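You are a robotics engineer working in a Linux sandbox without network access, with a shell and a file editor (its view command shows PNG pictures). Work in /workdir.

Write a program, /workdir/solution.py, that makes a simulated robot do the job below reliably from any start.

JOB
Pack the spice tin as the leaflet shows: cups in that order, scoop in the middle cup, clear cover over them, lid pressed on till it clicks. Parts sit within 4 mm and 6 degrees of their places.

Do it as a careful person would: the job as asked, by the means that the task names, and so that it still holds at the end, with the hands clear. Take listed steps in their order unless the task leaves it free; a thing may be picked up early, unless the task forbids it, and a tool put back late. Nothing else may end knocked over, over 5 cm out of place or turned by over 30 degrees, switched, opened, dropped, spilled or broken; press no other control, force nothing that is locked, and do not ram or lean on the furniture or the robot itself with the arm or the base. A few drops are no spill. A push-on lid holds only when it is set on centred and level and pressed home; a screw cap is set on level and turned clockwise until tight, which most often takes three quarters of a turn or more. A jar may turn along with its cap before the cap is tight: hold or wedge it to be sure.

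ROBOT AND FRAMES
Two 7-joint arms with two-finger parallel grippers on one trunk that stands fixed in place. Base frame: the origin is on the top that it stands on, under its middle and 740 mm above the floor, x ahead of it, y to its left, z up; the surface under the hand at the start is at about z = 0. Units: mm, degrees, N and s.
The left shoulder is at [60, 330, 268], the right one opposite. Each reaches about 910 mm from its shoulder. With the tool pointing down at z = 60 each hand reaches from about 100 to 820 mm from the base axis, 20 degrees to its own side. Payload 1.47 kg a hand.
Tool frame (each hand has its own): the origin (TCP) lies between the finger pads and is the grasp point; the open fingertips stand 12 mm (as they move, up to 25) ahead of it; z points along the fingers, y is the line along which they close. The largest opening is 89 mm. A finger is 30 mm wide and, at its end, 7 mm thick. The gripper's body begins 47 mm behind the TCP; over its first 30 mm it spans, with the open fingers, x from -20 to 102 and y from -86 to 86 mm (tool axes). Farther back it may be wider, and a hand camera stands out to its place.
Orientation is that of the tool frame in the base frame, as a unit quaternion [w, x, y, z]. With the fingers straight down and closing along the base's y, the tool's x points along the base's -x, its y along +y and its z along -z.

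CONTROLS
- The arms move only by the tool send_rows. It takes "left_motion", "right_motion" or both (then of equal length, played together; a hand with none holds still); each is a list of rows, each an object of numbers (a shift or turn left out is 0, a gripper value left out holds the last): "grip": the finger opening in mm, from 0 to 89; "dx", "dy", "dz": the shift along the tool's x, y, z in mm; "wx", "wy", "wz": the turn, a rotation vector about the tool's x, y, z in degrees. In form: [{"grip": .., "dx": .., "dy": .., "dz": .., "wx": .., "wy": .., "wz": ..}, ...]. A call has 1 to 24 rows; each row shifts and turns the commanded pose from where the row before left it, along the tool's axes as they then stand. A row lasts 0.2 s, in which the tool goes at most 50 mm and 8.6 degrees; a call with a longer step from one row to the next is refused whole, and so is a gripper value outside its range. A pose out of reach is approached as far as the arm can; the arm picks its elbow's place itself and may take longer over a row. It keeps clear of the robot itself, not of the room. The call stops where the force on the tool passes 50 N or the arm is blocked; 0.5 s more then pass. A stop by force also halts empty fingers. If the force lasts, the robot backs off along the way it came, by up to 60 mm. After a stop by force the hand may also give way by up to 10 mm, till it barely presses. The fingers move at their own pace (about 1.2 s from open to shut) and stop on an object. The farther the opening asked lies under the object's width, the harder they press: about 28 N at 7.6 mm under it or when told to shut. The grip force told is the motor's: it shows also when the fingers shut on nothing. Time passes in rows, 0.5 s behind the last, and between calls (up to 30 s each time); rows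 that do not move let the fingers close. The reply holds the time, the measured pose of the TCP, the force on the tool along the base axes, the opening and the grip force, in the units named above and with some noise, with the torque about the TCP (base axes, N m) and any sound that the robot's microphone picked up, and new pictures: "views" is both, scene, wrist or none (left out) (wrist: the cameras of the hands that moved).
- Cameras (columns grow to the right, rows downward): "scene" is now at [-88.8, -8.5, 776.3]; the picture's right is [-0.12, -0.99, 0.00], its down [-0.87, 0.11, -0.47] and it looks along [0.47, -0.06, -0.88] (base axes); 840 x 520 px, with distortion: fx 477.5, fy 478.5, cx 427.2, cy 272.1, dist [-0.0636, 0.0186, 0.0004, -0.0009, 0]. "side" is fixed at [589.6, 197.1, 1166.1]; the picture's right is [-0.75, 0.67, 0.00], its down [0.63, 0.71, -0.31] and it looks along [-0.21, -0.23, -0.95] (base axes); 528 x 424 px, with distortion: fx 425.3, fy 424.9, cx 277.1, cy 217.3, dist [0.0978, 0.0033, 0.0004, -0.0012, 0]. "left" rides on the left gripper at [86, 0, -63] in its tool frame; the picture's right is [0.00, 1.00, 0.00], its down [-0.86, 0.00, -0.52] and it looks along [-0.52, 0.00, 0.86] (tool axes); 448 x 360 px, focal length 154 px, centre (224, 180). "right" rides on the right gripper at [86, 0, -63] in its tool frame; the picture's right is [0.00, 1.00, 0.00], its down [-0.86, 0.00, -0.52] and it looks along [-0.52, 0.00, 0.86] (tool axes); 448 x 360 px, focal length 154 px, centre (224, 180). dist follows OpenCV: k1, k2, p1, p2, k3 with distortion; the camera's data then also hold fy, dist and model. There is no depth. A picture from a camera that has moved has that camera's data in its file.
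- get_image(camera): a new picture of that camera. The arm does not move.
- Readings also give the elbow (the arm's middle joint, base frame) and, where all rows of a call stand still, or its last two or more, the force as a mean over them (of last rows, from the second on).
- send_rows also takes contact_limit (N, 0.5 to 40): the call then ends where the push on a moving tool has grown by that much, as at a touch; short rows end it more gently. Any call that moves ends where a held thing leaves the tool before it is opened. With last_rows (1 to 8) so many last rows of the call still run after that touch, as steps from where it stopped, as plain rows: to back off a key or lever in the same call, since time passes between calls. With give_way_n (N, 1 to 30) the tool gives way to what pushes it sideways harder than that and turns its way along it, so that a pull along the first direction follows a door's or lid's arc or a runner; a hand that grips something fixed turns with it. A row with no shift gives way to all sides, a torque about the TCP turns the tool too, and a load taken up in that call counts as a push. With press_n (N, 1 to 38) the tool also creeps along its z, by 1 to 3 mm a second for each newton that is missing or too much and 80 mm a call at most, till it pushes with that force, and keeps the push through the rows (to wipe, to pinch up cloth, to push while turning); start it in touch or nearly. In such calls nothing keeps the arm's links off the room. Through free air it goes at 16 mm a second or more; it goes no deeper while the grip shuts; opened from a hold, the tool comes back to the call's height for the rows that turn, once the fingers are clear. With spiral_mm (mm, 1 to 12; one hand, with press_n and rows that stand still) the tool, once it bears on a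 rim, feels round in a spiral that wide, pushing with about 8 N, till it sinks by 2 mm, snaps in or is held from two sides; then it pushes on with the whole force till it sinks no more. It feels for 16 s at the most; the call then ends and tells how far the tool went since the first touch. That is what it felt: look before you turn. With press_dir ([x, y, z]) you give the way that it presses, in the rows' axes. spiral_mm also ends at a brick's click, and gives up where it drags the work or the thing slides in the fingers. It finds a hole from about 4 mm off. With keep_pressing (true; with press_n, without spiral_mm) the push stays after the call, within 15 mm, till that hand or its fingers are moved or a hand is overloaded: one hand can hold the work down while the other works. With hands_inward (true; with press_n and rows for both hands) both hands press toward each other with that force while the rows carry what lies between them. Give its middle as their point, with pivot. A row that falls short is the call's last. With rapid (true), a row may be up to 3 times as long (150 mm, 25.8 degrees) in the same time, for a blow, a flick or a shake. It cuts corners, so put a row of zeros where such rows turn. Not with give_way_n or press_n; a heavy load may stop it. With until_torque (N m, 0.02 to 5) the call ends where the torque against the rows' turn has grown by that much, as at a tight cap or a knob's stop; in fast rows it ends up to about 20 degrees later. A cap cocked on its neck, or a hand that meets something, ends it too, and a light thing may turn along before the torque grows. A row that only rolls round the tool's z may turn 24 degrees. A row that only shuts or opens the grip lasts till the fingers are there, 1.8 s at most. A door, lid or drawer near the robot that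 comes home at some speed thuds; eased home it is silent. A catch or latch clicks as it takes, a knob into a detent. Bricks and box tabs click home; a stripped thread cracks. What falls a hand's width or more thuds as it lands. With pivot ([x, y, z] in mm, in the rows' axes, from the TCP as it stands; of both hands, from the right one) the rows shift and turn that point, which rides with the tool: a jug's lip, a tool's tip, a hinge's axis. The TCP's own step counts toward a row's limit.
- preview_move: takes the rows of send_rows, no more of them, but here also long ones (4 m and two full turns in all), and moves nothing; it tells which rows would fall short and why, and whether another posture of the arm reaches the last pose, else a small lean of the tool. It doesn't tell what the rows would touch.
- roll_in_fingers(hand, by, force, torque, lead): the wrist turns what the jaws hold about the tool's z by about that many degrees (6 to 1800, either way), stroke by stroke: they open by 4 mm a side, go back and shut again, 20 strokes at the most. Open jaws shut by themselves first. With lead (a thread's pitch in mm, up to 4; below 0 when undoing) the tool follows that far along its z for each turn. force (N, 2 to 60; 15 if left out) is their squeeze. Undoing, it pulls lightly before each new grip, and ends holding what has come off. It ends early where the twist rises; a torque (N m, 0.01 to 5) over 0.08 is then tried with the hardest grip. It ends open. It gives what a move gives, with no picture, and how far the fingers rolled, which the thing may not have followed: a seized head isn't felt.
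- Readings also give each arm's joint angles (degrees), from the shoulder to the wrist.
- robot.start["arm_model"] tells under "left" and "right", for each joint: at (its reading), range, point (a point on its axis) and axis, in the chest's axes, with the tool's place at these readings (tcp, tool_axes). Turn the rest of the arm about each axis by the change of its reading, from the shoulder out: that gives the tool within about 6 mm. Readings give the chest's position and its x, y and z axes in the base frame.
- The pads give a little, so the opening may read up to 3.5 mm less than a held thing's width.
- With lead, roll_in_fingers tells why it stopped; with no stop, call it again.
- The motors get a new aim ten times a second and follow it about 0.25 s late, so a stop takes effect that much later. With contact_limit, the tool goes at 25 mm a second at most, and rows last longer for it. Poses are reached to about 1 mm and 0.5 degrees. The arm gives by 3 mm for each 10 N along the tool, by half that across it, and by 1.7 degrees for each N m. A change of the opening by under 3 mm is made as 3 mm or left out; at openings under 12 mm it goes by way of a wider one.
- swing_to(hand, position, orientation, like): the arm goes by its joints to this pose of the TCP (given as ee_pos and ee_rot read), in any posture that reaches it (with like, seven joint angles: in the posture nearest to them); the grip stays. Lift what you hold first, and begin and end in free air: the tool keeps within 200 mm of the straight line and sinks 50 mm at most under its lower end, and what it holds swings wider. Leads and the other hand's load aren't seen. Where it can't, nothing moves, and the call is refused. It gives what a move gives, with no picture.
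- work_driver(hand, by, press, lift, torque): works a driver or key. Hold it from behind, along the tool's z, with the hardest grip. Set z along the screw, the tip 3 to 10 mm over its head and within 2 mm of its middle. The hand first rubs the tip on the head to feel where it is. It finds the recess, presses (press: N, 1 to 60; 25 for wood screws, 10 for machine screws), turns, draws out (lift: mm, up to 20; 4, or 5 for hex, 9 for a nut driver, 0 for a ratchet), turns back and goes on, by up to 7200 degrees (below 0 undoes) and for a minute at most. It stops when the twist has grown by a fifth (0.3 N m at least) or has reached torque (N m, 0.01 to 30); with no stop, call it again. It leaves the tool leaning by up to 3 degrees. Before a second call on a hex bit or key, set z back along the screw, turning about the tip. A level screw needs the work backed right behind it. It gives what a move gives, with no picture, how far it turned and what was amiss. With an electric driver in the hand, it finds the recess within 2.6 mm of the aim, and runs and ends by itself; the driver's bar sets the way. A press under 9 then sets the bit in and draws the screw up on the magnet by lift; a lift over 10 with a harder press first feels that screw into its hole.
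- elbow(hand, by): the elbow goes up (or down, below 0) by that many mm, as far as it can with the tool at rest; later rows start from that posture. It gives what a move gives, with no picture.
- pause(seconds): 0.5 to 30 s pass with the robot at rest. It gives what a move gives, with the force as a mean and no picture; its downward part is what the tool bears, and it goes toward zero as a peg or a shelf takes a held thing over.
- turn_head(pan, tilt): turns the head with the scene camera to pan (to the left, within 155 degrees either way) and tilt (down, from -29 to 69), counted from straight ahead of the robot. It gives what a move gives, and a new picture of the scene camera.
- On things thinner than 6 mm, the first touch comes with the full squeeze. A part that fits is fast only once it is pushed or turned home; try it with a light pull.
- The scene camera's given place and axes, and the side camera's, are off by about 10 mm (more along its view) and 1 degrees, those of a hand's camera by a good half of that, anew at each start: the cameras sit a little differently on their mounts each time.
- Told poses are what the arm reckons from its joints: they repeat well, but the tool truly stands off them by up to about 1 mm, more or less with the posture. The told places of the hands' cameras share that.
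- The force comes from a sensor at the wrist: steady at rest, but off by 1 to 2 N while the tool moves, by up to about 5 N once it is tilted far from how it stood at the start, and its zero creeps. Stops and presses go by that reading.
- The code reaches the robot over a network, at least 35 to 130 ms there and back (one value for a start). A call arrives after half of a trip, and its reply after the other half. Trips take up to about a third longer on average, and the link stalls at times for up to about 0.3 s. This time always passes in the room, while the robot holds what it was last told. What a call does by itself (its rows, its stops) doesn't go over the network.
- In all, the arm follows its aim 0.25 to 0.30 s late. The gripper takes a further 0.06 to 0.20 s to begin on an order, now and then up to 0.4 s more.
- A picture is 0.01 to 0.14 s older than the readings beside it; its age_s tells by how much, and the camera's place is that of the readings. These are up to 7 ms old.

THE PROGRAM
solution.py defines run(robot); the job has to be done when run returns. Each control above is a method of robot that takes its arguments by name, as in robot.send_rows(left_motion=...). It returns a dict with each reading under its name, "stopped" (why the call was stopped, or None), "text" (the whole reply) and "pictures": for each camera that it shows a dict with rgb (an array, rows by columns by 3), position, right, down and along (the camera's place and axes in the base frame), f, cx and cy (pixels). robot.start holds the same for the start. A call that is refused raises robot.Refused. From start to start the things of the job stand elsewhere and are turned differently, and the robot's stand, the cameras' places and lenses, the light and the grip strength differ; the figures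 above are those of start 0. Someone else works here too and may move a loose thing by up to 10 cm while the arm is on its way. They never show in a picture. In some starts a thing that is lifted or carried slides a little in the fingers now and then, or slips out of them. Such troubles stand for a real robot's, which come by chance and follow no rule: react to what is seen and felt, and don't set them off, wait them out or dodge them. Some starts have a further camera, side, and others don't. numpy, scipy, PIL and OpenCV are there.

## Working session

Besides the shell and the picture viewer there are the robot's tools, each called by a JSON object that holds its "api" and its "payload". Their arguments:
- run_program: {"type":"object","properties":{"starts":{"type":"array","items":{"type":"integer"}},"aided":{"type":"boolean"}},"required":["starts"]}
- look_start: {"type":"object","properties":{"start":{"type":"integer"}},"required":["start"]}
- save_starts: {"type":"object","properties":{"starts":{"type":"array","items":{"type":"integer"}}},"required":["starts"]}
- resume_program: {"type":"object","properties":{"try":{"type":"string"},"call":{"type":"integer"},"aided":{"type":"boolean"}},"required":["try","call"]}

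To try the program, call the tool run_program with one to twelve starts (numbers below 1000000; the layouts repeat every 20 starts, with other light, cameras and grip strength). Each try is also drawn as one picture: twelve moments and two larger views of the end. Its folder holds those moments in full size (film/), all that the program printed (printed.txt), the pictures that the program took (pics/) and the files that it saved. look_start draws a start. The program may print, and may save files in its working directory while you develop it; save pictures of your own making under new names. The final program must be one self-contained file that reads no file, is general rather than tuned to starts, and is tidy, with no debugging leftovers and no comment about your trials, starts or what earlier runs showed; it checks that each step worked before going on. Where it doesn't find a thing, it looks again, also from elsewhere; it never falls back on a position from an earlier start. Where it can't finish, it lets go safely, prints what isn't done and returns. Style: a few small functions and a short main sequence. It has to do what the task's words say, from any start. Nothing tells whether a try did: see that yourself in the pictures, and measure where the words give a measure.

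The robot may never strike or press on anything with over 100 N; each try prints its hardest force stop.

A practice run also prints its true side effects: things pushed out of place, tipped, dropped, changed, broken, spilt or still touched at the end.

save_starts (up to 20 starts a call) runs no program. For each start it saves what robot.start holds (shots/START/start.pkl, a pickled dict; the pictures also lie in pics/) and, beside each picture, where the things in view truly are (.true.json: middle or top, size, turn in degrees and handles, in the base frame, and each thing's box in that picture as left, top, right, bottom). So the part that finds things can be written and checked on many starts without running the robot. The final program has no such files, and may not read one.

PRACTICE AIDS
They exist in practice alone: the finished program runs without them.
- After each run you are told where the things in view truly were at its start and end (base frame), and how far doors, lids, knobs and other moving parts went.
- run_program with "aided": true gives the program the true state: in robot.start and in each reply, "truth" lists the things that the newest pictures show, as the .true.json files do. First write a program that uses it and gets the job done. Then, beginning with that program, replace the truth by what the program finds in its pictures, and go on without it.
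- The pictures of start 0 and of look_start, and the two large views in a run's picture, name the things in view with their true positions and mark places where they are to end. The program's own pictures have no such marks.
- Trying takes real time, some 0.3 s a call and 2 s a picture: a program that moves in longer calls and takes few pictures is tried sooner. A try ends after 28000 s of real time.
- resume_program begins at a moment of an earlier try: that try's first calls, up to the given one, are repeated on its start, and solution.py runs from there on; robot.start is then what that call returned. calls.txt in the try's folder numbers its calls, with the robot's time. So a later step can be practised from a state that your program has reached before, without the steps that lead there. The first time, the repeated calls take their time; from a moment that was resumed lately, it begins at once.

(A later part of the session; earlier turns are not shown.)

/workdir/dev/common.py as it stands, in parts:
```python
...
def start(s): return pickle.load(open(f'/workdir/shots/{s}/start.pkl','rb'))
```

View /workdir/view/a.png

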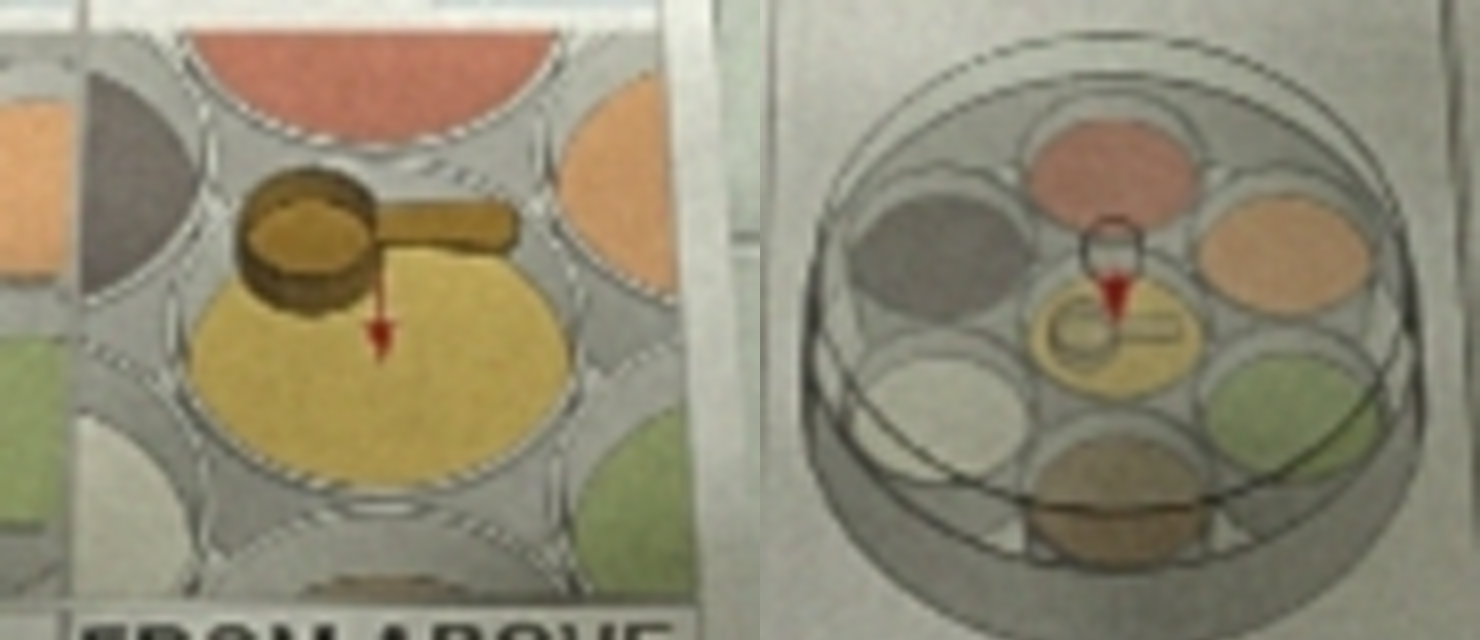

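```bash
cd /workdir
cat > dev/p_head.py <<'E'
"""Pack the spice tin as its leaflet shows."""
from collections import namedtuple

import cv2
import numpy as np
from scipy.ndimage import map_coordinates
from scipy.optimize import least_squares
from scipy.spatial.transform import Rotation

# A pose is (x, y, z, yaw, lean): yaw is the heading of the hand's camera side, counted on
# past 180 degrees so that it tells which way the wrist is wound; lean dips the camera side.

Part = namedtuple("Part", "radius height width depth")  # width and depth are those of the grip
RING = {"lentil": -60, "fennel": -120, "cumin": 180, "urad": 120, "mustard": 60, "chilli": 0}
CUPS = (*RING, "turmeric")
CUP = Part(28.0, 40.0, 55.6, 8.0)
PARTS = {**{name: CUP for name in CUPS},
         "scoop": Part(19.0, 11.0, 20.0, 9.0),
         "cover": Part(85.5, 16.0, 15.0, 11.0),
         "lid": Part(92.5, 47.0, 26.0, 10.0),
         "tin": Part(88.5, 48.0, None, None)}
RING_RADIUS = 57.5
TIN_FLOOR = 1.5
SPICE_LEVEL = 26.0
CARRY_HEIGHT = 58.0


class Trouble(Exception):
    """A step did not work out."""


def heading(angle):
    return np.array([np.cos(np.radians(angle)), np.sin(np.radians(angle))])


def bearing(vector):
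    return np.degrees(np.arctan2(vector[1], vector[0]))


def wrap(angle):
    return (angle + 180) % 360 - 180


def tool_axes(pose):
    return Rotation.from_euler("ZYX", [pose[3], pose[4], 180], degrees=True).as_matrix()


def fingertip(width):
    """How far the fingertips stand ahead of the TCP at this opening."""
    return np.sqrt(55.0 ** 2 - (width / 2 - 8.9) ** 2) - 30.0


def at_height(pose, z):
    return np.array([pose[0], pose[1], z, pose[3], pose[4]])


def between(start, end, step, turn):
    """Evenly spaced poses after start, up to end."""
    change = np.asarray(end) - start
    count = max(1, int(np.ceil(max(np.linalg.norm(change[:3]) / step, np.linalg.norm(change[3:]) / turn))))
    return [start + change * (k + 1) / count for k in range(count)]


E
cat > dev/p_arm.py <<'E'
class Arm:
    """One arm, with the pose that it was last told to take."""

    def __init__(self, robot, side):
        self.robot, self.side = robot, side
        self.sign = 1 if side == "left" else -1
        self.base = np.array(robot.start["arm_model"][side]["point"][0][:2])
        self.mount = None
        self.parked = False
        self.take(robot.start, resync=True)

    def take(self, reply, resync=False):
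        self.reply = reply
        self.width = reply[self.side + "_width"]
        self.position = np.array(reply[self.side + "_ee_pos"])
        self.axes = Rotation.from_quat(np.roll(reply[self.side + "_ee_rot"], -1)).as_matrix()
        if resync:
            wound = bearing(self.position[:2] - self.base) + self.sign * reply[self.side + "_joint angles"][6]
            yaw, lean, _ = Rotation.from_matrix(self.axes).as_euler("ZYX", degrees=True)
            self.pose = np.array([*self.position, wound + wrap(yaw - wound), lean])
            self.told = self.position, self.axes

    def send(self, rows, **options):
        self.take(self.robot.send_rows(**{self.side + "_motion": rows}, **options))
        return self.reply

    def rows(self, poses):
        rows, (position, axes) = [], self.told
        for pose in poses:
            shift = axes.T @ (pose[:3] - position)
            turn = Rotation.from_matrix(axes.T @ tool_axes(pose)).as_rotvec(degrees=True)
            rows.append(dict(zip(("dx", "dy", "dz", "wx", "wy", "wz"), map(float, (*shift, *turn)))))
            position, axes = pose[:3], tool_axes(pose)
        return rows

    def poses(self, way, step, turn):
        return [p for a, b in zip([self.pose, *way], way) for p in between(a, b, step, turn)]

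    def can_follow(self, way):
        rows = self.rows(self.poses(way, 1000, 90))
        try:
            return "short" not in self.robot.preview_move(**{self.side + "_motion": rows})["text"]
        except self.robot.Refused:
            return False

    def follow(self, way, step=40, grip=None, **options):
        """Go through these poses; tells whether the hand got to the last one."""
        self.parked = False
        poses = self.poses(way, step, 7.5)
        while poses:
            batch, poses = poses[:23], poses[23:]
            rows = self.rows(batch) + ([] if poses else [{}])
            if grip is not None:
                rows[0]["grip"] = float(grip)
            stopped = self.send(rows, **options)["stopped"]
            self.pose, self.told = batch[-1], (batch[-1][:3], tool_axes(batch[-1]))
            miss = np.linalg.norm(self.position - self.pose[:3])
            twist = np.degrees(Rotation.from_matrix(self.axes.T @ self.told[1]).magnitude())
            note("follow", self.side, np.round(self.pose, 1), "miss", np.round(self.position - self.pose[:3], 1), round(twist, 2), stopped or "")
            if stopped or miss > 4 or twist > 3:
                self.settle()
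                return False
            if not poses:
                self.told = self.position, self.axes
        return True

    def settle(self):
        self.take(self.send([{}, {}]), resync=True)

    def go(self, *way, **options):
        if not self.follow(way, **options):
            raise Trouble(f"the {self.side} hand did not get through")

    def rise(self, z, **options):
        if self.pose[2] < z - 1:
            self.go(at_height(self.pose, z), **options)

    def grip(self, width):
        self.send([{"grip": float(width)}])

    def swing(self, pose):
        """Go by the joints, into the plain posture with the elbow up."""
        like = [-self.sign * float(bearing(pose[:2] - self.base)), 0, 0, 110, 0, 110, self.sign * float(pose[3] - bearing(pose[:2] - self.base))]
        orientation = np.roll(Rotation.from_matrix(tool_axes(pose)).as_quat(), 1)
        try:
            self.robot.swing_to(hand=self.side, position=pose[:3].tolist(), orientation=orientation.tolist(), like=like)
        except self.robot.Refused as refusal:
            raise Trouble(f"the {self.side} arm cannot swing: {refusal}")
        self.settle()

    def wrist_distance(self, pose):
        """How far the wrist is from the arm's own column."""
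        return np.linalg.norm((pose[:3] - 269 * tool_axes(pose)[:, 2])[:2] - self.base)

    def winding(self, pose):
        return pose[3] - bearing(pose[:2] - self.base)


E
cat > dev/p_plan.py <<'E'
def hand_balls(width):
    """Balls (x, y, z, radius in the tool frame) that together fill the hand."""
    half, tip = width / 2, fingertip(width)
    balls = [(x, s * (half + out), z, r) for s in (-1, 1) for x in (-11, 0, 11)
             for out, z, r in ((3.5, tip - 4, 4), (4, tip - 14, 5), (7, tip - 28, 8), (14, tip - 48, 13), (26, -64, 17))]
    balls += [(x, y, -62, 15) for x in (30, 60, 87) for y in (-10, 10)]
    return np.array(balls + [(0, 0, z, 55) for z in (-105, -150, -200, -260)], float)


def clearance(world, poses, width, handled=(), load=None):
    """The least gap between the hand, with its load, and the leaflet, wall and loose things."""
    balls = hand_balls(width)
    if load:
        part = PARTS[load]
        bottom = fingertip(part.width) - part.depth + part.height
        balls = np.vstack([balls, [(*(part.radius - 4) * heading(a), bottom - 4, 4) for a in range(0, 360, 20)]])
    points = np.vstack([pose[:3] + balls[:, :3] @ tool_axes(pose).T for pose in poses])
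    radii = np.tile(balls[:, 3], len(poses))
    middle, facing = world.leaflet[:2], world.leaflet[2]
    behind, aside = (points[:, :2] - middle) @ heading(facing), (points[:, :2] - middle) @ heading(facing + 90)
    gaps = [np.maximum.reduce([np.abs(aside) - 210, 0.89 * (0.5 * points[:, 2] - behind), points[:, 2] - 265]),
            205 - behind]
    for name, spot in world.spots.items():
        if name not in handled and name != load and name not in world.packed:
            gaps.append(np.maximum(np.linalg.norm(points[:, :2] - spot[:2], axis=1) - PARTS[name].radius,
                                   points[:, 2] - PARTS[name].height))
    return (np.min(gaps, axis=0) - radii).min()


def routes(world, arm, start, end, width, load=None):
    """Ways from start to end that keep off the leaflet and the arm's own column, shortest first."""
    corners = [np.array([x, y]) for x in range(160, 480, 60) for y in range(-660, 661, 60)]
    corners.sort(key=lambda c: np.linalg.norm(c - start[:2]) + np.linalg.norm(c - end[:2]))
    lean_height = 8 if start[4] != end[4] else 0
    column = min(200, arm.wrist_distance(start) - 3, arm.wrist_distance(end) - 3)
    gap = min(25, *(clearance(world, [p], width, PARTS, load) - 2 for p in (start, end)))
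    for corner in [None, *corners[:90]]:
        way = [end]
        if corner is not None:
            before, after = np.linalg.norm(corner - start[:2]), np.linalg.norm(corner - end[:2])
            via = start + (end - start) * before / (before + after + 1e-6)
            via[:2] = corner
            way = [via, end]
        poses = [p for a, b in zip([start, *way], way) for p in between(a, b, 25, 15)]
        if min(map(arm.wrist_distance, poses)) >= column and clearance(world, poses, width, PARTS, load) >= gap:
            yield way


def travel(world, arm, end, load=None, **options):
    """Bring the hand to a pose above the things on the table."""
    for _, way in zip(range(4), routes(world, arm, arm.pose, end, max(arm.width, options.get("grip") or 0), load)):
        if arm.can_follow(way):
            return arm.go(*way, step=30 if load else 45, **options)
    raise Trouble(f"the {arm.side} hand finds no way")


def park_pose(arm):
    return np.array([250, arm.sign * 620, 380, arm.sign * 90, 0], float)


def park(world, arm):
    if not arm.parked:
        arm.rise(150)
        try:
            travel(world, arm, park_pose(arm))
        except Trouble:
            arm.follow([at_height(arm.pose, 380)])
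            arm.swing(park_pose(arm))
        arm.parked = True


def call_up(world, arm):
    """Make room for this arm."""
    for other in world.arms:
        if other is not arm:
            park(world, other)


E
cat > dev/p_aided.py <<'E'
NAMES = {"lentil": "red lentil cup", "fennel": "fennel seed cup", "cumin": "cumin seed cup", "urad": "urad dal cup", "mustard": "mustard seed cup",
         "chilli": "chilli powder cup", "turmeric": "turmeric cup", "scoop": "brass spice scoop", "cover": "clear inner cover", "lid": "spice tin lid", "tin": "round spice tin"}


class World:
    def __init__(self, robot):
        self.robot = robot
        self.arms = [Arm(robot, "left"), Arm(robot, "right")]
        self.spots, self.packed, self.leaflet, self.turn = {}, [], None, 0.0

    def look(self, camera, tag=""):
        self.robot.tag = tag
        self.robot.get_image(camera=camera)
        T = self.robot.T
        for n, full in NAMES.items():
            if full in T:
                self.spots[n] = np.array([*T[full]["centre"][:2], T[full]["yaw"]])
        l = T["leaflet"]
        self.leaflet = np.array([*(np.array(l["centre"][:2]) - 96 * heading(l["yaw"] + 90)), l["yaw"] + 90])


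def survey(world):
    for arm in world.arms:
        arm.follow([at_height(arm.pose, 380)], grip=88)
    for arm in world.arms:
        arm.swing(park_pose(arm))
        arm.parked = True
    for cam in ("scene", "left", "right"):
        world.look(cam, "survey")
    for arm in world.arms:
        call_up(world, arm)
        tin = world.spots["tin"][:2]
        out = bearing(tin - arm.base)
        for wind, z in ((-60, 250), (-80, 125), (0, 170), (80, 125)):
            yaw = out + arm.sign * wind
            travel(world, arm, np.array([*(tin - 30 * heading(yaw)), z, yaw, 0]))
            world.look(arm.side, "calib")


def sight(world, arm, name):
    world.look(arm.side, "sight " + name)
    return world.spots[name]


def held_offset(world, arm, name):
    world.look(arm.side, "held " + name)
    t = world.robot.T[NAMES[name]]
    return np.array([*(np.array(t["centre"][:2]) - arm.position[:2]), t["foot_top_z"][1] - arm.position[2]]), t["yaw"]


E
cat > dev/p_task.py <<'E'
def place_of(world, name):
    """Where the middle of a part belongs."""
    offset = RING_RADIUS * heading(RING[name] + world.turn) if name in RING else 0
    return world.spots["tin"][:2] + offset


def windings(arm, point, yaws):
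    """These headings as the wrist can take them at that point."""
    out = bearing(point[:2] - arm.base)
    return [out + wrap(yaw - out) for yaw in yaws if abs(wrap(yaw - out)) <= 160]


def grasp_pose(name, spot, yaw, lean=0.0):
    part = PARTS[name]
    depth = part.depth + (4 if lean and part is CUP else -3 if lean else 0)
    top = np.array([spot[0], spot[1], part.height])
    return np.array([*(top - tool_axes([0, 0, 0, yaw, lean])[:, 2] * (fingertip(part.width) - depth)), yaw, lean])


def opening(name, lean=0.0):
    return PARTS[name].width + (36 if name == "scoop" and lean else 16)


def carry_level(name, pose):
    return pose[2] + CARRY_HEIGHT


def look_level(name, pose):
    return max(pose[2] + 40, 85)


def place_yaws(world, name):
    """Headings at which the fingers fit into the tin, the better ones first."""
    if name in RING:
        return [RING[name] + world.turn + 180, RING[name] + world.turn]
    if name == "scoop":
        return [world.turn + 90, world.turn - 90]
    return None


def upright_grasps(world, arm, name):
    """Pairs of a grasp and the pose over the tin that goes with it, the best first."""
    spot, place = world.spots[name], place_of(world, name)
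    wanted = place_yaws(world, name)
    options = []
    for yaw in windings(arm, spot, [spot[2], spot[2] + 180] if name == "scoop" else range(0, 360, 15)):
        grasp = grasp_pose(name, spot, yaw)
        gap = clearance(world, [grasp], opening(name), [name])
        if name == "scoop":
            ends = [(0, end) for end in windings(arm, place, [yaw + world.turn - 90 - spot[2]])]
        elif wanted:
            ends = [(rank, end) for rank, one in enumerate(wanted) for end in windings(arm, place, [one])]
        else:
            ends = [(0, end) for end in windings(arm, place, range(0, 360, 15))]
        for rank, end in ends:
            over = np.array([*place, carry_level(name, grasp), end, 0])
            strain = sum(max(0, abs(arm.winding(p)) - 120) for p in (grasp, over))
            if gap > 3 and 165 < arm.wrist_distance(grasp) < 700 and 165 < arm.wrist_distance(over) < 700:
                cost = 100 * rank + 2 * strain + 0.3 * abs(end - yaw) + 0.1 * abs(yaw - arm.pose[3]) + 10 * max(0, 25 - gap)
                options.append((cost, grasp, over))
    return [option[1:] for option in sorted(options, key=lambda option: option[0])]


def free_spot(world, arm, name):
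    """A bare patch of table near the tin that this arm reaches upright."""
    here, tin = world.spots[name][:2], world.spots["tin"][:2]
    others = [(spot[:2], PARTS[n].radius) for n, spot in world.spots.items() if n != name and n not in world.packed]
    best = []
    for point in (np.array([x, y], float) for x in range(140, 480, 10) for y in range(-700, 701, 10)):
        gap = min(np.linalg.norm(point - centre) - radius for centre, radius in others) - PARTS[name].radius
        gap = min(gap, (world.leaflet[:2] - point) @ heading(world.leaflet[2]) - PARTS[name].radius - 20)
        if (gap > 12 and all(np.linalg.norm(point - a.base) > 200 for a in world.arms)
                and np.linalg.norm(point - arm.base) < 560 and np.linalg.norm(point - tin) < 340):
            best.append((np.linalg.norm(point - here) + 6 * max(0, 45 - gap), *point))
    if not best:
        raise Trouble(f"there is no room to set the {name} down")
    return np.array(min(best)[1:])


def leaning_grasps(world, arm, name):
    """Pairs of a grasp with the fingers pointing back at the column and a pose over a free spot."""
    spot, free = world.spots[name], free_spot(world, arm, name)
    out, options = bearing(spot[:2] - arm.base), []
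    for lean in (18, 24):
        for turn in (0, -15, 15, -30, 30):
            grasp = grasp_pose(name, spot, out + turn, lean)
            end = grasp_pose(name, free, bearing(free - arm.base) + turn, lean)
            gap = min(clearance(world, [p], opening(name, lean), [name]) for p in (grasp, end))
            if gap > 2:
                options.append((lean + abs(turn) / 2 + 3 * max(0, 12 - gap), grasp, at_height(end, carry_level(name, end))))
    return [option[1:] for option in sorted(options, key=lambda option: option[0])]


def first_in_reach(world, arm, name, options):
    for grasp, over in options[:6]:
        hover, lifted = at_height(grasp, look_level(name, grasp) + 25), at_height(grasp, carry_level(name, grasp))
        there = next(routes(world, arm, arm.pose, hover, opening(name)), None)
        onward = next(routes(world, arm, lifted, over, PARTS[name].width, name), None)
        if there and onward and arm.can_follow([*there, grasp, lifted, *onward, at_height(over, grasp[2])]):
            return grasp, over
    return None


def plan(world, name):
    """Choose the arm, the grasp and the pose to carry the part to."""
    arms = sorted(world.arms, key=lambda arm: np.linalg.norm(world.spots[name][:2] - arm.base))
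    for arm, grasps in ((arms[0], upright_grasps), (arms[1], upright_grasps), (arms[0], leaning_grasps)):
        options = grasps(world, arm, name)
        if options and not (arm is arms[1] and np.linalg.norm(world.spots[name][:2] - arms[0].base) < 200):
            call_up(world, arm)
            choice = first_in_reach(world, arm, name, options)
            if choice:
                return (arm, *choice)
    raise Trouble(f"no hand reaches the {name}")


def holds(arm, name):
    return arm.width > PARTS[name].width - 5


def pick(world, arm, name, grasp):
    yaw, lean = grasp[3:]
    travel(world, arm, at_height(grasp, look_level(name, grasp) + 25), grip=opening(name, lean))
    for _ in range(3):
        before = world.spots[name].copy()
        spot = sight(world, arm, name)
        if np.linalg.norm(spot[:2] - before[:2]) > 25:
            raise Trouble(f"the {name} has been moved")
        if name == "scoop" and not lean:
            yaw += wrap(2 * (spot[2] - yaw)) / 2
        grasp = grasp_pose(name, spot, yaw, lean)
        hover = at_height(grasp, look_level(name, grasp) - 15)
        if np.abs(hover - arm.pose).max() < 2:
            break
        arm.go(hover, step=20)
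    arm.go(grasp, step=5, contact_limit=5)
    arm.grip(max(0, PARTS[name].width - 12))
    note("gripped", name, arm.width)
    if not holds(arm, name):
        raise Trouble(f"the fingers missed the {name}")
    arm.rise(carry_level(name, grasp), step=15)
    return grasp


def let_go(arm, name, wider=7):
    arm.grip(arm.width + wider)
    arm.rise(max(arm.pose[2] + 20, 110), step=15)


def lower(arm, z, force=2.5):
    """Go down gently, at most to this height; tells whether something was touched."""
    return not arm.follow([at_height(arm.pose, z)], step=2, contact_limit=force)


def align(world, arm, name):
    """Bring the held part over its place; gives the height of its foot, counted from the TCP."""
    for _ in range(3):
        offset, turned = held_offset(world, arm, name)
        turn = wrap(world.turn - 90 - turned) if name == "scoop" else 0
        shift = place_of(world, name) - arm.position[:2] - offset[:2]
        note("align", name, np.round(offset, 1), np.round(shift, 1), turn)
        arm.go(np.array([*(arm.position[:2] + shift), arm.pose[2], arm.pose[3] + turn, 0]), step=20)
        if np.linalg.norm(shift) < 3:
            break
    return offset[2] - PARTS[name].height


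def put_cup(world, arm, name):
    foot = align(world, arm, name)
    lowest = TIN_FLOOR + CUP.height + 2 + fingertip(CUP.width) if world.packed else TIN_FLOOR - foot - 3
    arm.go(at_height(arm.pose, lowest + 6), step=5, contact_limit=4)
    note("touched", lower(arm, lowest), arm.position[2] + foot)
    let_go(arm, name)


def put_flat(world, arm, name, level):
    foot = align(world, arm, name)
    arm.go(at_height(arm.pose, level - foot + 5), step=4, contact_limit=4)
    note("touched", lower(arm, level - foot - 4), arm.position[2] + foot)
    let_go(arm, name)


def put_lid(world, arm, name):
    foot = align(world, arm, name)
    note("touched", lower(arm, 30 - foot, 3), arm.position[2] + foot)
    for force in (10, 20, 30, 38):
        reply = arm.send([{}] * 10, press_n=force)
        note("press", force, arm.position[2] + foot, reply[arm.side + "_ft_force"], {k: v for k, v in reply.items() if k not in world.robot.start and k != "truth"})
    arm.settle()
    let_go(arm, name, 14)


def pack(world, name):
    for _ in range(5):
        try:
            arm, grasp, over = plan(world, name)
            note("PLAN", name, arm.side, np.round(grasp), np.round(over))
            grasp = pick(world, arm, name, grasp)
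            travel(world, arm, over, name)
            if grasp[4]:
                arm.go(at_height(over, grasp[2] + 6), step=5, contact_limit=4)
                lower(arm, grasp[2] - 4)
                let_go(arm, name, 14)
                sight(world, arm, name)
                continue
            if name in CUPS:
                put_cup(world, arm, name)
            elif name == "lid":
                put_lid(world, arm, name)
            else:
                put_flat(world, arm, name, TIN_FLOOR + (SPICE_LEVEL if name == "scoop" else CUP.height))
            world.packed.append(name)
            tin = world.spots["tin"][:2]
            travel(world, arm, np.array([*(tin - 30 * heading(arm.pose[3])), 125, arm.pose[3], 0]), grip=88)
            world.look(arm.side, "check " + name)
            note("RESULT", name, np.round(world.spots[name][:2] - place_of(world, name), 1), world.robot.T[NAMES[name]], np.round(tin))
            return
        except Trouble as trouble:
            note("TROUBLE", trouble)
            for arm in world.arms:
                if not arm.parked:
                    world.look(arm.side, "trouble " + name)
                    arm.grip(opening(name))
                    arm.rise(150)
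                    world.look(arm.side, "trouble " + name)
    raise Trouble(f"the {name} is not packed")


def run(robot):
    world = World(robot)
    try:
        survey(world)
        for name in (*CUPS, "scoop", "cover", "lid"):
            pack(world, name)
    except Trouble as trouble:
        print("Not finished:", trouble)
    for arm in world.arms:
        park(world, arm)
E
cat > dev/p_debug.py <<'E'


import pickle as _pickle, time as _time, traceback as _tb
_run = run
_clock = [0.0, 0]


def note(*a):
    print("%6.1f #%d" % tuple(_clock), *a)


class _Spy:
    def __init__(self, robot):
        self._r, self.start, self.Refused, self.tag, self.T, self.log, self.last = robot, robot.start, robot.Refused, "", {}, [], robot.start
        self._see(robot.start, "start")

    def _see(self, rep, what):
        if "t" in rep:
            _clock[0] = rep["t"]; self.last = rep
        truth = rep.get("truth") or []
        for t in truth:
            old = self.T.get(t["name"])
            if old and old["foot_top_z"][0] < 3 and t["foot_top_z"][0] < 3 and np.hypot(*(np.subtract(old["centre"], t["centre"])[:2])) > 3:
                note("TRUTH moved", t["name"], old["centre"], t["centre"], old["yaw"], t["yaw"])
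            self.T[t["name"]] = t
        extra = {k: v for k, v in rep.items() if k not in self.start and k not in ("truth", "taken") and "joints allow" not in k}
        if extra and what != "preview_move":
            note("EXTRA", what, extra)
        for cam, pic in (rep.get("pictures") or {}).items():
            self.log.append(dict(tag=self.tag, cam=cam, pic=pic, call=_clock[1], truth={t["name"]: t for t in truth},
                                 state={k: v for k, v in self.last.items() if k not in ("pictures", "truth", "text", "arm_model")}))

    def __getattr__(self, name):
        def call(**k):
            _clock[1] += 1
            rep = getattr(self._r, name)(**k)
            if name == "preview_move" and "short" in rep["text"]:
                note("preview:", rep["text"][:200])
            self._see(rep, name)
            return rep
        return call


def run(robot):
    spy = _Spy(robot)
    try:
        _run(spy)
    except Exception:
        print(_tb.format_exc())
    for e in spy.log:
        e["pic"] = {k: v for k, v in e["pic"].items() if k != "rgb"} | {"png": cv2.imencode(".png", e["pic"]["rgb"])[1].tobytes()}
    _pickle.dump(spy.log, open("log.pkl", "wb"))
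    print("END cpu %.1f" % _time.process_time())
E
cat dev/p_head.py dev/p_arm.py dev/p_plan.py dev/p_aided.py dev/p_task.py dev/p_debug.py > solution.py; python3 -c "import solution"; df -h /workdir | tail -1
```

```text
/dev/vda        252G  1.5G   80G   2% /
```

{"api": "run_program", "payload": {"starts": [1], "aided": true}}

```text
start 1: the program ran to its end; ended at 341 s after 305 calls; force stops 0; side effects: none; picture: runs/007_start1/film.png
truly, at the start (base frame, mm): round spice tin middle [374.0, 82.0, 24.0], turned -78.0 degrees; turmeric cup middle [249.0, -82.0, 20.0], turned -117.0 degrees; chilli powder cup middle [312.0, 287.0, 20.0], turned -72.0 degrees; mustard seed cup middle [212.0, 90.0, 20.0], turned 42.0 degrees; urad dal cup middle [470.0, 318.0, 20.0], turned 80.0 degrees; cumin seed cup middle [412.0, -80.0, 20.0], turned 163.0 degrees; fennel seed cup middle [119.0, 184.0, 20.0], turned 42.0 degrees; red lentil cup middle [205.0, 364.0, 20.0], turned -72.0 degrees; brass spice scoop middle [269.0, -170.0, 6.0], turned 148.0 degrees; clear inner cover middle [407.0, 606.0, 8.0], turned -21.0 degrees; spice tin lid middle [497.0, -353.0, 24.0], turned -130.0 degrees; leaflet middle [645.0, 98.0, 133.0], turned -89.0 degrees
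truly, at the end (base frame, mm): round spice tin middle [412.0, -89.0, 24.0], turned -89.0 degrees; turmeric cup middle [427.0, -147.0, 56.0], turned -129.0 degrees; chilli powder cup middle [470.0, -100.0, 24.0], turned -140.0 degrees; mustard seed cup middle [449.0, -44.0, 24.0], turned 56.0 degrees; urad dal cup middle [394.0, -34.0, 24.0], turned 69.0 degrees; cumin seed cup middle [356.0, -80.0, 24.0], turned -167.0 degrees; fennel seed cup middle [373.0, -133.0, 24.0], turned 28.0 degrees; red lentil cup middle [427.0, -144.0, 24.0], turned -88.0 degrees; brass spice scoop middle [428.0, -162.0, 63.0], turned -169.0 degrees; clear inner cover middle [405.0, -37.0, 56.0], turned -17.0 degrees; spice tin lid middle [497.0, -353.0, 24.0], turned -130.0 degrees
llow left [407. 606.  88.  75.   0.] miss [-0.4  0.4  0.3] 0.42 
 321.9 #279 TRUTH moved round spice tin [374.0, 82.0, 24.0] [383.0, 39.0, 24.0] -78.0 -88.0
 321.9 #279 follow left [374.  82.  88.  75.   0.] miss [-2.2  1.2 -1.1] 0.32 
 321.9 #280 align cover [ 0.2  0.8 -8.9] [ 11. -45.] 0
 323.4 #281 TRUTH moved round spice tin [383.0, 39.0, 24.0] [393.0, -3.0, 24.0] -88.0 -88.0
 323.4 #281 follow left [382.8  38.2  88.   75.    0. ] miss [ 0.1 -0.   0.3] 0.12 
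 323.4 #282 align cover [ 0.1  0.8 -1.3] [ 10. -42.] 0
 324.9 #283 TRUTH moved round spice tin [393.0, -3.0, 24.0] [402.0, -45.0, 24.0] -88.0 -89.0
 324.9 #283 follow left [392.9  -3.8  88.   75.    0. ] miss [0.6 0.1 0.3] 0.23 
 324.9 #284 align cover [-0.5  0.7 -0.3] [  9. -42.] 0
 326.5 #285 TRUTH moved round spice tin [402.0, -45.0, 24.0] [412.0, -87.0, 24.0] -89.0 -89.0
 326.5 #285 follow left [402.5 -45.7  88.   75.    0. ] miss [-1.1 -0.1  0.1] 0.33 
 327.6 #286 EXTRA send_rows {'stopped in row 3 (left hand)': "the force on the tool changed by as much as was asked; the commanded pose now lies on the row's line, as far along as the tool got"}
 327.6 #286 follow left [402.5 -45.7  62.8  75.    0. ] miss [-0.2 -0.1 22.1] 0.26 stopped in row 3 (left hand): the force on the tool changed by as much as was asked; the commanded pose now lies on the row's line, as far along as the tool got
 328.6 #287 EXTRA send_rows {'left_mean force': [-0.55, 3.97, 0.58], 'right_mean force': [-0.14, 0.19, 0.24]}
 328.6 #287 TROUBLE the left hand did not get through
 330.8 #289 EXTRA send_rows {'left_mean force': [0.13, 0.9, -0.16], 'right_mean force': [-0.16, 0.18, 0.22]}
 332.0 #290 follow left [ 4.034e+02 -4.630e+01  1.500e+02  7.480e+01  2.000e-01] miss [-0.5 -1.  -0.8] 0.38 
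 332.0 #291 TROUBLE no hand reaches the cover
 333.1 #293 EXTRA send_rows {'left_mean force': [0.29, 0.17, -0.15], 'right_mean force': [-0.15, 0.14, 0.25]}
 333.1 #294 TROUBLE no hand reaches the cover
 334.2 #296 EXTRA send_rows {'left_mean force': [0.29, 0.16, -0.16], 'right_mean force': [-0.15, 0.16, 0.29]}
 334.2 #297 TROUBLE no hand reaches the cover
 335.3 #299 EXTRA send_rows {'left_mean force': [0.3, 0.16, -0.15], 'right_mean force': [-0.15, 0.12, 0.27]}
 335.3 #300 TROUBLE no hand reaches the cover
 336.4 #302 EXTRA send_rows {'left_mean force': [0.3, 0.15, -0.16], 'right_mean force': [-0.16, 0.14, 0.28]}
Not finished: the cover is not packed
 340.8 #305 follow left [250. 620. 380.  90.   0.] miss [-0.7 -0.4 -0.7] 0.3 
END cpu 3.7
```

```bash
cd /workdir; head -40 runs/007*/printed.txt | cut -c1-150; grep -v follow runs/007*/printed.txt | cut -c1-230 | tail -n +8
```

```text
   1.5 #1 follow left [ 4.275e+02  3.201e+02  3.800e+02 -1.799e+02  1.000e-01] miss [ 0.5 -0.4 -0.1] 0.0 
   3.1 #2 follow right [ 4.410e+02 -1.402e+02  3.800e+02  1.801e+02  1.000e-01] miss [ 0.   0.3 -0.3] 0.11 
   8.6 #4 EXTRA send_rows {'left_mean force': [0.07, 0.02, 0.16], 'right_mean force': [0.1, -0.07, -0.19]}
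  14.0 #6 EXTRA send_rows {'left_mean force': [0.05, 0.07, 0.16], 'right_mean force': [0.03, 0.06, -0.17]}
  19.6 #11 follow left [363.6 170.3 265.  -76.6  -0. ] miss [ 1.3  0.7 -0.5] 0.28 
  21.0 #12 follow left [378.3 111.7 250.  -98.3   0. ] miss [ 1.7  1.2 -0.3] 0.26 
  22.6 #15 follow left [ 388.2  108.4  125.  -118.3    0. ] miss [-0.   0.3  0. ] 0.19 
  25.8 #18 follow left [350.5 100.6 170.  -38.3   0. ] miss [ 0.5 -0.4 -0.1] 0.29 
  29.0 #21 follow left [351.6  62.  125.   41.7   0. ] miss [ 0.3 -0.  -0.4] 0.29 
  30.1 #23 follow left [351.6  62.  150.   41.7   0. ] miss [-0.9  0.1  0.5] 0.23 
  33.8 #25 follow left [250. 620. 380.  90.   0.] miss [ 0.4  0.7 -1.2] 0.16 
  39.1 #27 follow right [361.4 -66.  273.2  76.5   0. ] miss [-2.2 -0.4 -2.5] 0.44 
  40.9 #28 follow right [385.6  54.3 250.  112.7   0. ] miss [-2.   0.1 -3.1] 0.26 
  42.5 #31 follow right [394.3  59.9 125.  132.7   0. ] miss [-0.  -0.3  0.2] 0.26 
  45.7 #34 follow right [355.8  58.1 170.   52.7   0. ] miss [ 0.6 -0.9  0.4] 0.65 
  48.9 #37 follow right [347.3  95.8 125.  -27.3   0. ] miss [0.7 0.3 0. ] 0.71 
  50.2 #39 follow right [347.3  95.8 150.  -27.3   0. ] miss [-0.1 -0.3 -0.7] 0.26 
  54.5 #41 follow right [ 250. -620.  380.  -90.    0.] miss [ 2.8 -1.9 -3.6] 0.54 
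  55.6 #42 EXTRA send_rows {'left_mean force': [-0.01, -0.01, 0.11], 'right_mean force': [-0.12, 0.37, 0.0]}
  56.6 #43 follow right [ 2.529e+02 -6.215e+02  3.800e+02 -8.980e+01  4.000e-01] miss [0.3 0.1 0.3] 0.08 
  59.4 #45 EXTRA send_rows {'left_mean force': [0.0, -0.05, 0.1], 'right_mean force': [-0.38, 0.11, 0.04]}
  59.4 #46 PLAN lentil left [208. 365.  49.  13.  18.] [263. 381. 107.  14.  18.]
  62.6 #48 follow left [207.9 364.7 114.2  13.2  18. ] miss [-0.1 -0.5  0.2] 0.09 
  64.2 #50 follow left [207.9 364.7  74.2  13.2  18. ] miss [ 1.1 -0.2  0. ] 0.21 
  66.1 #52 follow left [207.9 364.7  49.2  13.2  18. ] miss [-0.2 -0.3  0.1] 0.21 
  67.5 #53 EXTRA send_rows {'left_mean force': [0.08, -0.17, 0.82], 'right_mean force': [-0.38, 0.1, 0.06]}
  67.5 #53 gripped lentil 55.6
  69.2 #54 TRUTH moved red lentil cup [205.0, 364.0, 20.0] [224.0, 293.0, 20.0] -72.0 -58.0
  69.2 #54 EXTRA send_rows {'stopped in row 5 (left hand)': 'the held thing left the tool; the commanded pose is now the measured one'}
  69.2 #54 follow left [207.9 364.7 107.2  13.2  18. ] miss [-0.1  0.1 -0.1] 0.19 stopped in row 5 (left hand): the held thing left the tool; the comm
  70.2 #55 EXTRA send_rows {'left_mean force': [-0.05, -0.01, -0.1], 'right_mean force': [-0.36, 0.11, 0.0]}
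  70.2 #55 TROUBLE the left hand did not get through
  71.8 #57 EXTRA send_rows {'left_mean force': [-0.02, 0.0, -0.09], 'right_mean force': [-0.35, 0.11, -0.05]}
  73.0 #58 follow left [207.8 364.8 150.   13.3  18.3] miss [-0.6 -0.1  0.3] 0.17 
  73.0 #60 PLAN lentil left [224. 293.  54. -30.   0.] [403.  32. 112. -60.   0.]
  75.4 #62 follow left [224.  293.  118.7 -30.    0. ] miss [ 0.5 -0.1  0. ] 0.33 
  76.9 #64 follow left [224.  293.   78.7 -30.    0. ] miss [ 0.3 -0.4  0.1] 0.44 
  78.9 #66 follow left [224.  293.   53.7 -30.    0. ] miss [0.6 0.6 0.2] 0.36 
  80.3 #67 EXTRA send_rows {'left_mean force': [-0.01, 0.04, 0.67], 'right_mean force': [-0.04, 0.19, -0.11]}
  80.3 #67 gripped lentil 54.8
  69.2 #54 TRUTH moved red lentil cup [205.0, 364.0, 20.0] [224.0, 293.0, 20.0] -72.0 -58.0
  69.2 #54 EXTRA send_rows {'stopped in row 5 (left hand)': 'the held thing left the tool; the commanded pose is now the measured one'}
  70.2 #55 EXTRA send_rows {'left_mean force': [-0.05, -0.01, -0.1], 'right_mean force': [-0.36, 0.11, 0.0]}
  70.2 #55 TROUBLE the left hand did not get through
  71.8 #57 EXTRA send_rows {'left_mean force': [-0.02, 0.0, -0.09], 'right_mean force': [-0.35, 0.11, -0.05]}
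  73.0 #60 PLAN lentil left [224. 293.  54. -30.   0.] [403.  32. 112. -60.   0.]
  80.3 #67 EXTRA send_rows {'left_mean force': [-0.01, 0.04, 0.67], 'right_mean force': [-0.04, 0.19, -0.11]}
  80.3 #67 gripped lentil 54.8
  85.0 #71 align lentil [ -0.5   0.3 -13. ] [0.8 0.2] 0
  90.2 #74 EXTRA send_rows {'stopped in row 3 (left hand)': "the force on the tool changed by as much as was asked; the commanded pose now lies on the row's line, as far along as the tool got"}
  91.3 #75 EXTRA send_rows {'left_mean force': [0.18, -0.06, 0.54], 'right_mean force': [0.12, -0.16, 0.05]}
  91.3 #75 touched True 4.700000000000003
  93.1 #76 EXTRA send_rows {'left_mean force': [-0.03, 0.06, 0.21], 'right_mean force': [0.1, -0.16, 0.06]}
  96.0 #80 RESULT lentil [ 0.2 -0.2] {'name': 'red lentil cup', 'centre': [403.0, 32.0, 24.0], 'size': [56.0, 55.0, 40.0], 'yaw': -87.0, 'tilt': 0, 'foot_top_z': [4.0, 44.0]} [374.  82.]
  96.0 #81 PLAN fennel left [120. 181.  49. -68.  18.] [212. 188. 107. -43.  18.]
 102.9 #88 EXTRA send_rows {'left_mean force': [0.26, -0.05, 0.56], 'right_mean force': [-0.14, 0.19, -0.08]}
 102.9 #88 gripped fennel 55.6
 104.7 #89 TRUTH moved fennel seed cup [119.0, 184.0, 20.0] [174.0, 207.0, 20.0] 42.0 42.0
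 104.7 #89 EXTRA send_rows {'stopped in row 5 (left hand)': 'the held thing left the tool; the commanded pose is now the measured one'}
 105.8 #90 EXTRA send_rows {'left_mean force': [0.07, -0.03, -0.2], 'right_mean force': [-0.15, 0.15, -0.05]}
 105.8 #90 TROUBLE the left hand did not get through
 107.3 #92 EXTRA send_rows {'left_mean force': [0.07, -0.02, -0.2], 'right_mean force': [-0.15, 0.17, -0.06]}
 108.5 #95 PLAN fennel left [174. 207.  54.  60.   0.] [345.  32. 112.  60.   0.]
 117.8 #102 EXTRA send_rows {'left_mean force': [0.04, -0.09, 0.51], 'right_mean force': [-0.09, 0.25, 0.12]}
 117.8 #102 gripped fennel 55.6
 122.2 #106 align fennel [  0.2   0.  -13. ] [-0.8 -0.8] 0
 127.5 #109 EXTRA send_rows {'stopped in row 4 (left hand)': "the force on the tool changed by as much as was asked; the commanded pose now lies on the row's line, as far along as the tool got"}
 128.6 #110 EXTRA send_rows {'left_mean force': [0.17, 0.04, 0.27], 'right_mean force': [-0.11, 0.37, 0.15]}
 128.6 #110 touched True 12.900000000000006
 129.6 #111 EXTRA send_rows {'left_mean force': [0.04, 0.02, 0.13], 'right_mean force': [-0.12, 0.38, 0.16]}
 132.1 #115 RESULT fennel [-0.2 -0.2] {'name': 'fennel seed cup', 'centre': [345.0, 32.0, 24.0], 'size': [56.0, 55.0, 40.0], 'yaw': 41.0, 'tilt': 0, 'foot_top_z': [4.0, 44.0]} [374.  82.]
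 137.0 #119 PLAN cumin right [412. -80.  54. -45.   0.] [316.  82. 112.   0.   0.]
 145.8 #126 EXTRA send_rows {'left_mean force': [0.11, -0.13, 0.02], 'right_mean force': [-0.31, 0.17, 0.32]}
 145.8 #126 gripped cumin 54.8
 149.7 #130 align cumin [ -0.3  -1.3 -12.1] [-0.5  1. ] 0
 154.9 #133 EXTRA send_rows {'stopped in row 4 (right hand)': "the force on the tool changed by as much as was asked; the commanded pose now lies on the row's line, as far along as the tool got"}
 156.0 #134 EXTRA send_rows {'left_mean force': [0.12, -0.22, 0.02], 'right_mean force': [0.03, -0.04, 0.43]}
 156.0 #134 touched True 14.5
 157.0 #135 EXTRA send_rows {'left_mean force': [0.12, -0.24, 0.0], 'right_mean force': [-0.06, 0.06, 0.16]}
 159.5 #139 RESULT cumin [ 0.5 -3. ] {'name': 'cumin seed cup', 'centre': [317.0, 79.0, 24.0], 'size': [56.0, 55.0, 40.0], 'yaw': -154.0, 'tilt': 1, 'foot_top_z': [4.0, 45.0]} [374.  82.]
 165.0 #143 PLAN urad left [470. 318.  54. -60.   0.] [345. 132. 112. -60.   0.]
 174.4 #150 EXTRA send_rows {'left_mean force': [0.28, 0.1, 0.47], 'right_mean force': [-0.44, 0.33, 0.18]}
 174.4 #150 gripped urad 55.6
 178.6 #154 align urad [ -0.2   0.5 -14.1] [ 0.2 -0.2] 0
 183.9 #157 EXTRA send_rows {'stopped in row 4 (left hand)': "the force on the tool changed by as much as was asked; the commanded pose now lies on the row's line, as far along as the tool got"}
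 184.9 #158 EXTRA send_rows {'left_mean force': [-0.07, -0.2, 0.49], 'right_mean force': [-0.38, 0.32, 0.12]}
 184.9 #158 touched True 12.0
 185.9 #159 EXTRA send_rows {'left_mean force': [0.08, -0.13, 0.25], 'right_mean force': [-0.36, 0.28, 0.12]}
 188.5 #163 RESULT urad [-0.2 -0.8] {'name': 'urad dal cup', 'centre': [345.0, 131.0, 24.0], 'size': [56.0, 55.0, 40.0], 'yaw': 80.0, 'tilt': 0, 'foot_top_z': [4.0, 44.0]} [374.  82.]
 188.5 #164 PLAN mustard left [ 212.   90.   54. -150.    0.] [ 403.  132.  112. -120.    0.]
 196.7 #171 EXTRA send_rows {'left_mean force': [0.14, 0.05, 0.41], 'right_mean force': [-0.19, 0.29, -0.08]}
 196.7 #171 gripped mustard 55.6
 200.6 #175 align mustard [  0.7   0.5 -13.6] [-1.2 -1.2] 0
 205.8 #178 EXTRA send_rows {'stopped in row 4 (left hand)': "the force on the tool changed by as much as was asked; the commanded pose now lies on the row's line, as far along as the tool got"}
 206.9 #179 EXTRA send_rows {'left_mean force': [0.31, 0.08, 0.24], 'right_mean force': [-0.12, 0.29, -0.02]}
 206.9 #179 touched True 12.400000000000006
 208.1 #180 EXTRA send_rows {'left_mean force': [0.27, 0.01, 0.08], 'right_mean force': [-0.12, 0.28, 0.0]}
 210.6 #184 RESULT mustard [-0.8  0.2] {'name': 'mustard seed cup', 'centre': [402.0, 132.0, 24.0], 'size': [56.0, 55.0, 40.0], 'yaw': 67.0, 'tilt': 0, 'foot_top_z': [4.0, 44.0]} [374.  82.]
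 210.6 #185 PLAN chilli left [ 312.  287.   54. -120.    0.] [ 432.   82.  112. -180.    0.]
 217.5 #192 EXTRA send_rows {'left_mean force': [0.21, -0.13, 0.53], 'right_mean force': [-0.05, 0.23, 0.1]}
 217.5 #192 gripped chilli 54.8
 219.4 #193 TRUTH moved chilli powder cup [312.0, 288.0, 20.0] [279.0, 304.0, 20.0] -72.0 -64.0
 219.4 #193 EXTRA send_rows {'stopped in row 5 (left hand)': 'the held thing left the tool; the commanded pose is now the measured one'}
 220.4 #194 EXTRA send_rows {'left_mean force': [0.09, -0.03, -0.04], 'right_mean force': [-0.07, 0.2, 0.09]}
 220.4 #194 TROUBLE the left hand did not get through
 222.0 #196 EXTRA send_rows {'left_mean force': [0.08, -0.06, -0.03], 'right_mean force': [-0.05, 0.21, 0.09]}
 223.0 #199 PLAN chilli left [ 279.  304.   54. -120.    0.] [ 432.   82.  112. -180.    0.]
 229.2 #206 EXTRA send_rows {'left_mean force': [0.15, -0.28, 0.4], 'right_mean force': [-0.06, 0.21, 0.11]}
 229.2 #206 gripped chilli 55.2
 233.5 #210 align chilli [ -1.5   0.7 -13.9] [ 0.5 -1. ] 0
 238.7 #213 touched False 12.299999999999997
 239.7 #214 EXTRA send_rows {'left_mean force': [0.26, -0.23, 0.73], 'right_mean force': [-0.04, 0.13, 0.2]}
 242.3 #218 RESULT chilli [ 1.5 -1. ] {'name': 'chilli powder cup', 'centre': [433.0, 81.0, 24.0], 'size': [56.0, 55.0, 40.0], 'yaw': -129.0, 'tilt': 0, 'foot_top_z': [4.0, 44.0]} [374.  82.]
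 252.3 #223 PLAN turmeric right [249. -82.  54. -60.   0.] [374.  82. 112. -60.   0.]
 260.8 #230 EXTRA send_rows {'left_mean force': [0.31, 0.07, -0.07], 'right_mean force': [-0.22, 0.26, 1.15]}
 260.8 #230 gripped turmeric 55.2
 264.7 #234 align turmeric [  0.1  -0.2 -12.8] [-1.  0.] 0
 270.2 #237 EXTRA send_rows {'stopped in row 4 (right hand)': "the force on the tool changed by as much as was asked; the commanded pose now lies on the row's line, as far along as the tool got"}
 271.2 #238 EXTRA send_rows {'left_mean force': [0.31, 0.03, -0.12], 'right_mean force': [-0.11, 0.02, 0.19]}
 271.2 #238 touched True 13.100000000000009
 272.8 #239 EXTRA send_rows {'left_mean force': [0.28, 0.03, -0.11], 'right_mean force': [-0.01, 0.09, 0.32]}
 275.3 #243 RESULT turmeric [1. 0.] {'name': 'turmeric cup', 'centre': [375.0, 82.0, 24.0], 'size': [56.0, 55.0, 40.0], 'yaw': -115.0, 'tilt': 0, 'foot_top_z': [4.0, 44.0]} [374.  82.]
 275.3 #244 PLAN scoop right [ 269. -170.   27.  -32.    0.] [374.  82.  85.  90.   0.]
 283.5 #251 EXTRA send_rows {'left_mean force': [0.24, 0.03, -0.12], 'right_mean force': [0.11, 0.05, 0.28]}
 283.5 #251 gripped scoop 19.6
 289.4 #255 align scoop [  0.1  -0.4 -16.4] [1. 0.] 0.0
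 294.2 #258 EXTRA send_rows {'stopped in row 4 (right hand)': "the force on the tool changed by as much as was asked; the commanded pose now lies on the row's line, as far along as the tool got"}
 295.2 #259 EXTRA send_rows {'left_mean force': [0.26, 0.04, -0.16], 'right_mean force': [-0.31, 0.24, 0.73]}
 295.2 #259 touched True 29.599999999999994
 296.8 #260 EXTRA send_rows {'left_mean force': [0.24, 0.06, -0.18], 'right_mean force': [-0.07, 0.32, 0.51]}
 300.2 #264 RESULT scoop [ 31. -68.] {'name': 'brass spice scoop', 'centre': [405.0, 14.0, 62.0], 'size': [38.0, 20.0, 11.0], 'yaw': -169.0, 'tilt': 35, 'foot_top_z': [51.0, 72.0]} [374.  82.]
 307.9 #269 PLAN cover left [407. 606.  30.  75.   0.] [374.  82.  88.  75.   0.]
 315.8 #276 EXTRA send_rows {'left_mean force': [0.33, 0.19, 0.01], 'right_mean force': [-0.14, 0.14, 0.29]}
 315.8 #276 gripped cover 17.2
 321.9 #279 TRUTH moved round spice tin [374.0, 82.0, 24.0] [383.0, 39.0, 24.0] -78.0 -88.0
 321.9 #280 align cover [ 0.2  0.8 -8.9] [ 11. -45.] 0
 323.4 #281 TRUTH moved round spice tin [383.0, 39.0, 24.0] [393.0, -3.0, 24.0] -88.0 -88.0
 323.4 #282 align cover [ 0.1  0.8 -1.3] [ 10. -42.] 0
 324.9 #283 TRUTH moved round spice tin [393.0, -3.0, 24.0] [402.0, -45.0, 24.0] -88.0 -89.0
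 324.9 #284 align cover [-0.5  0.7 -0.3] [  9. -42.] 0
 326.5 #285 TRUTH moved round spice tin [402.0, -45.0, 24.0] [412.0, -87.0, 24.0] -89.0 -89.0
 327.6 #286 EXTRA send_rows {'stopped in row 3 (left hand)': "the force on the tool changed by as much as was asked; the commanded pose now lies on the row's line, as far along as the tool got"}
 328.6 #287 EXTRA send_rows {'left_mean force': [-0.55, 3.97, 0.58], 'right_mean force': [-0.14, 0.19, 0.24]}
 328.6 #287 TROUBLE the left hand did not get through
 330.8 #289 EXTRA send_rows {'left_mean force': [0.13, 0.9, -0.16], 'right_mean force': [-0.16, 0.18, 0.22]}
 332.0 #291 TROUBLE no hand reaches the cover
 333.1 #293 EXTRA send_rows {'left_mean force': [0.29, 0.17, -0.15], 'right_mean force': [-0.15, 0.14, 0.25]}
 333.1 #294 TROUBLE no hand reaches the cover
 334.2 #296 EXTRA send_rows {'left_mean force': [0.29, 0.16, -0.16], 'right_mean force': [-0.15, 0.16, 0.29]}
 334.2 #297 TROUBLE no hand reaches the cover
 335.3 #299 EXTRA send_rows {'left_mean force': [0.3, 0.16, -0.15], 'right_mean force': [-0.15, 0.12, 0.27]}
 335.3 #300 TROUBLE no hand reaches the cover
 336.4 #302 EXTRA send_rows {'left_mean force': [0.3, 0.15, -0.16], 'right_mean force': [-0.16, 0.14, 0.28]}
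Not finished: the cover is not packed
END cpu 3.7
```

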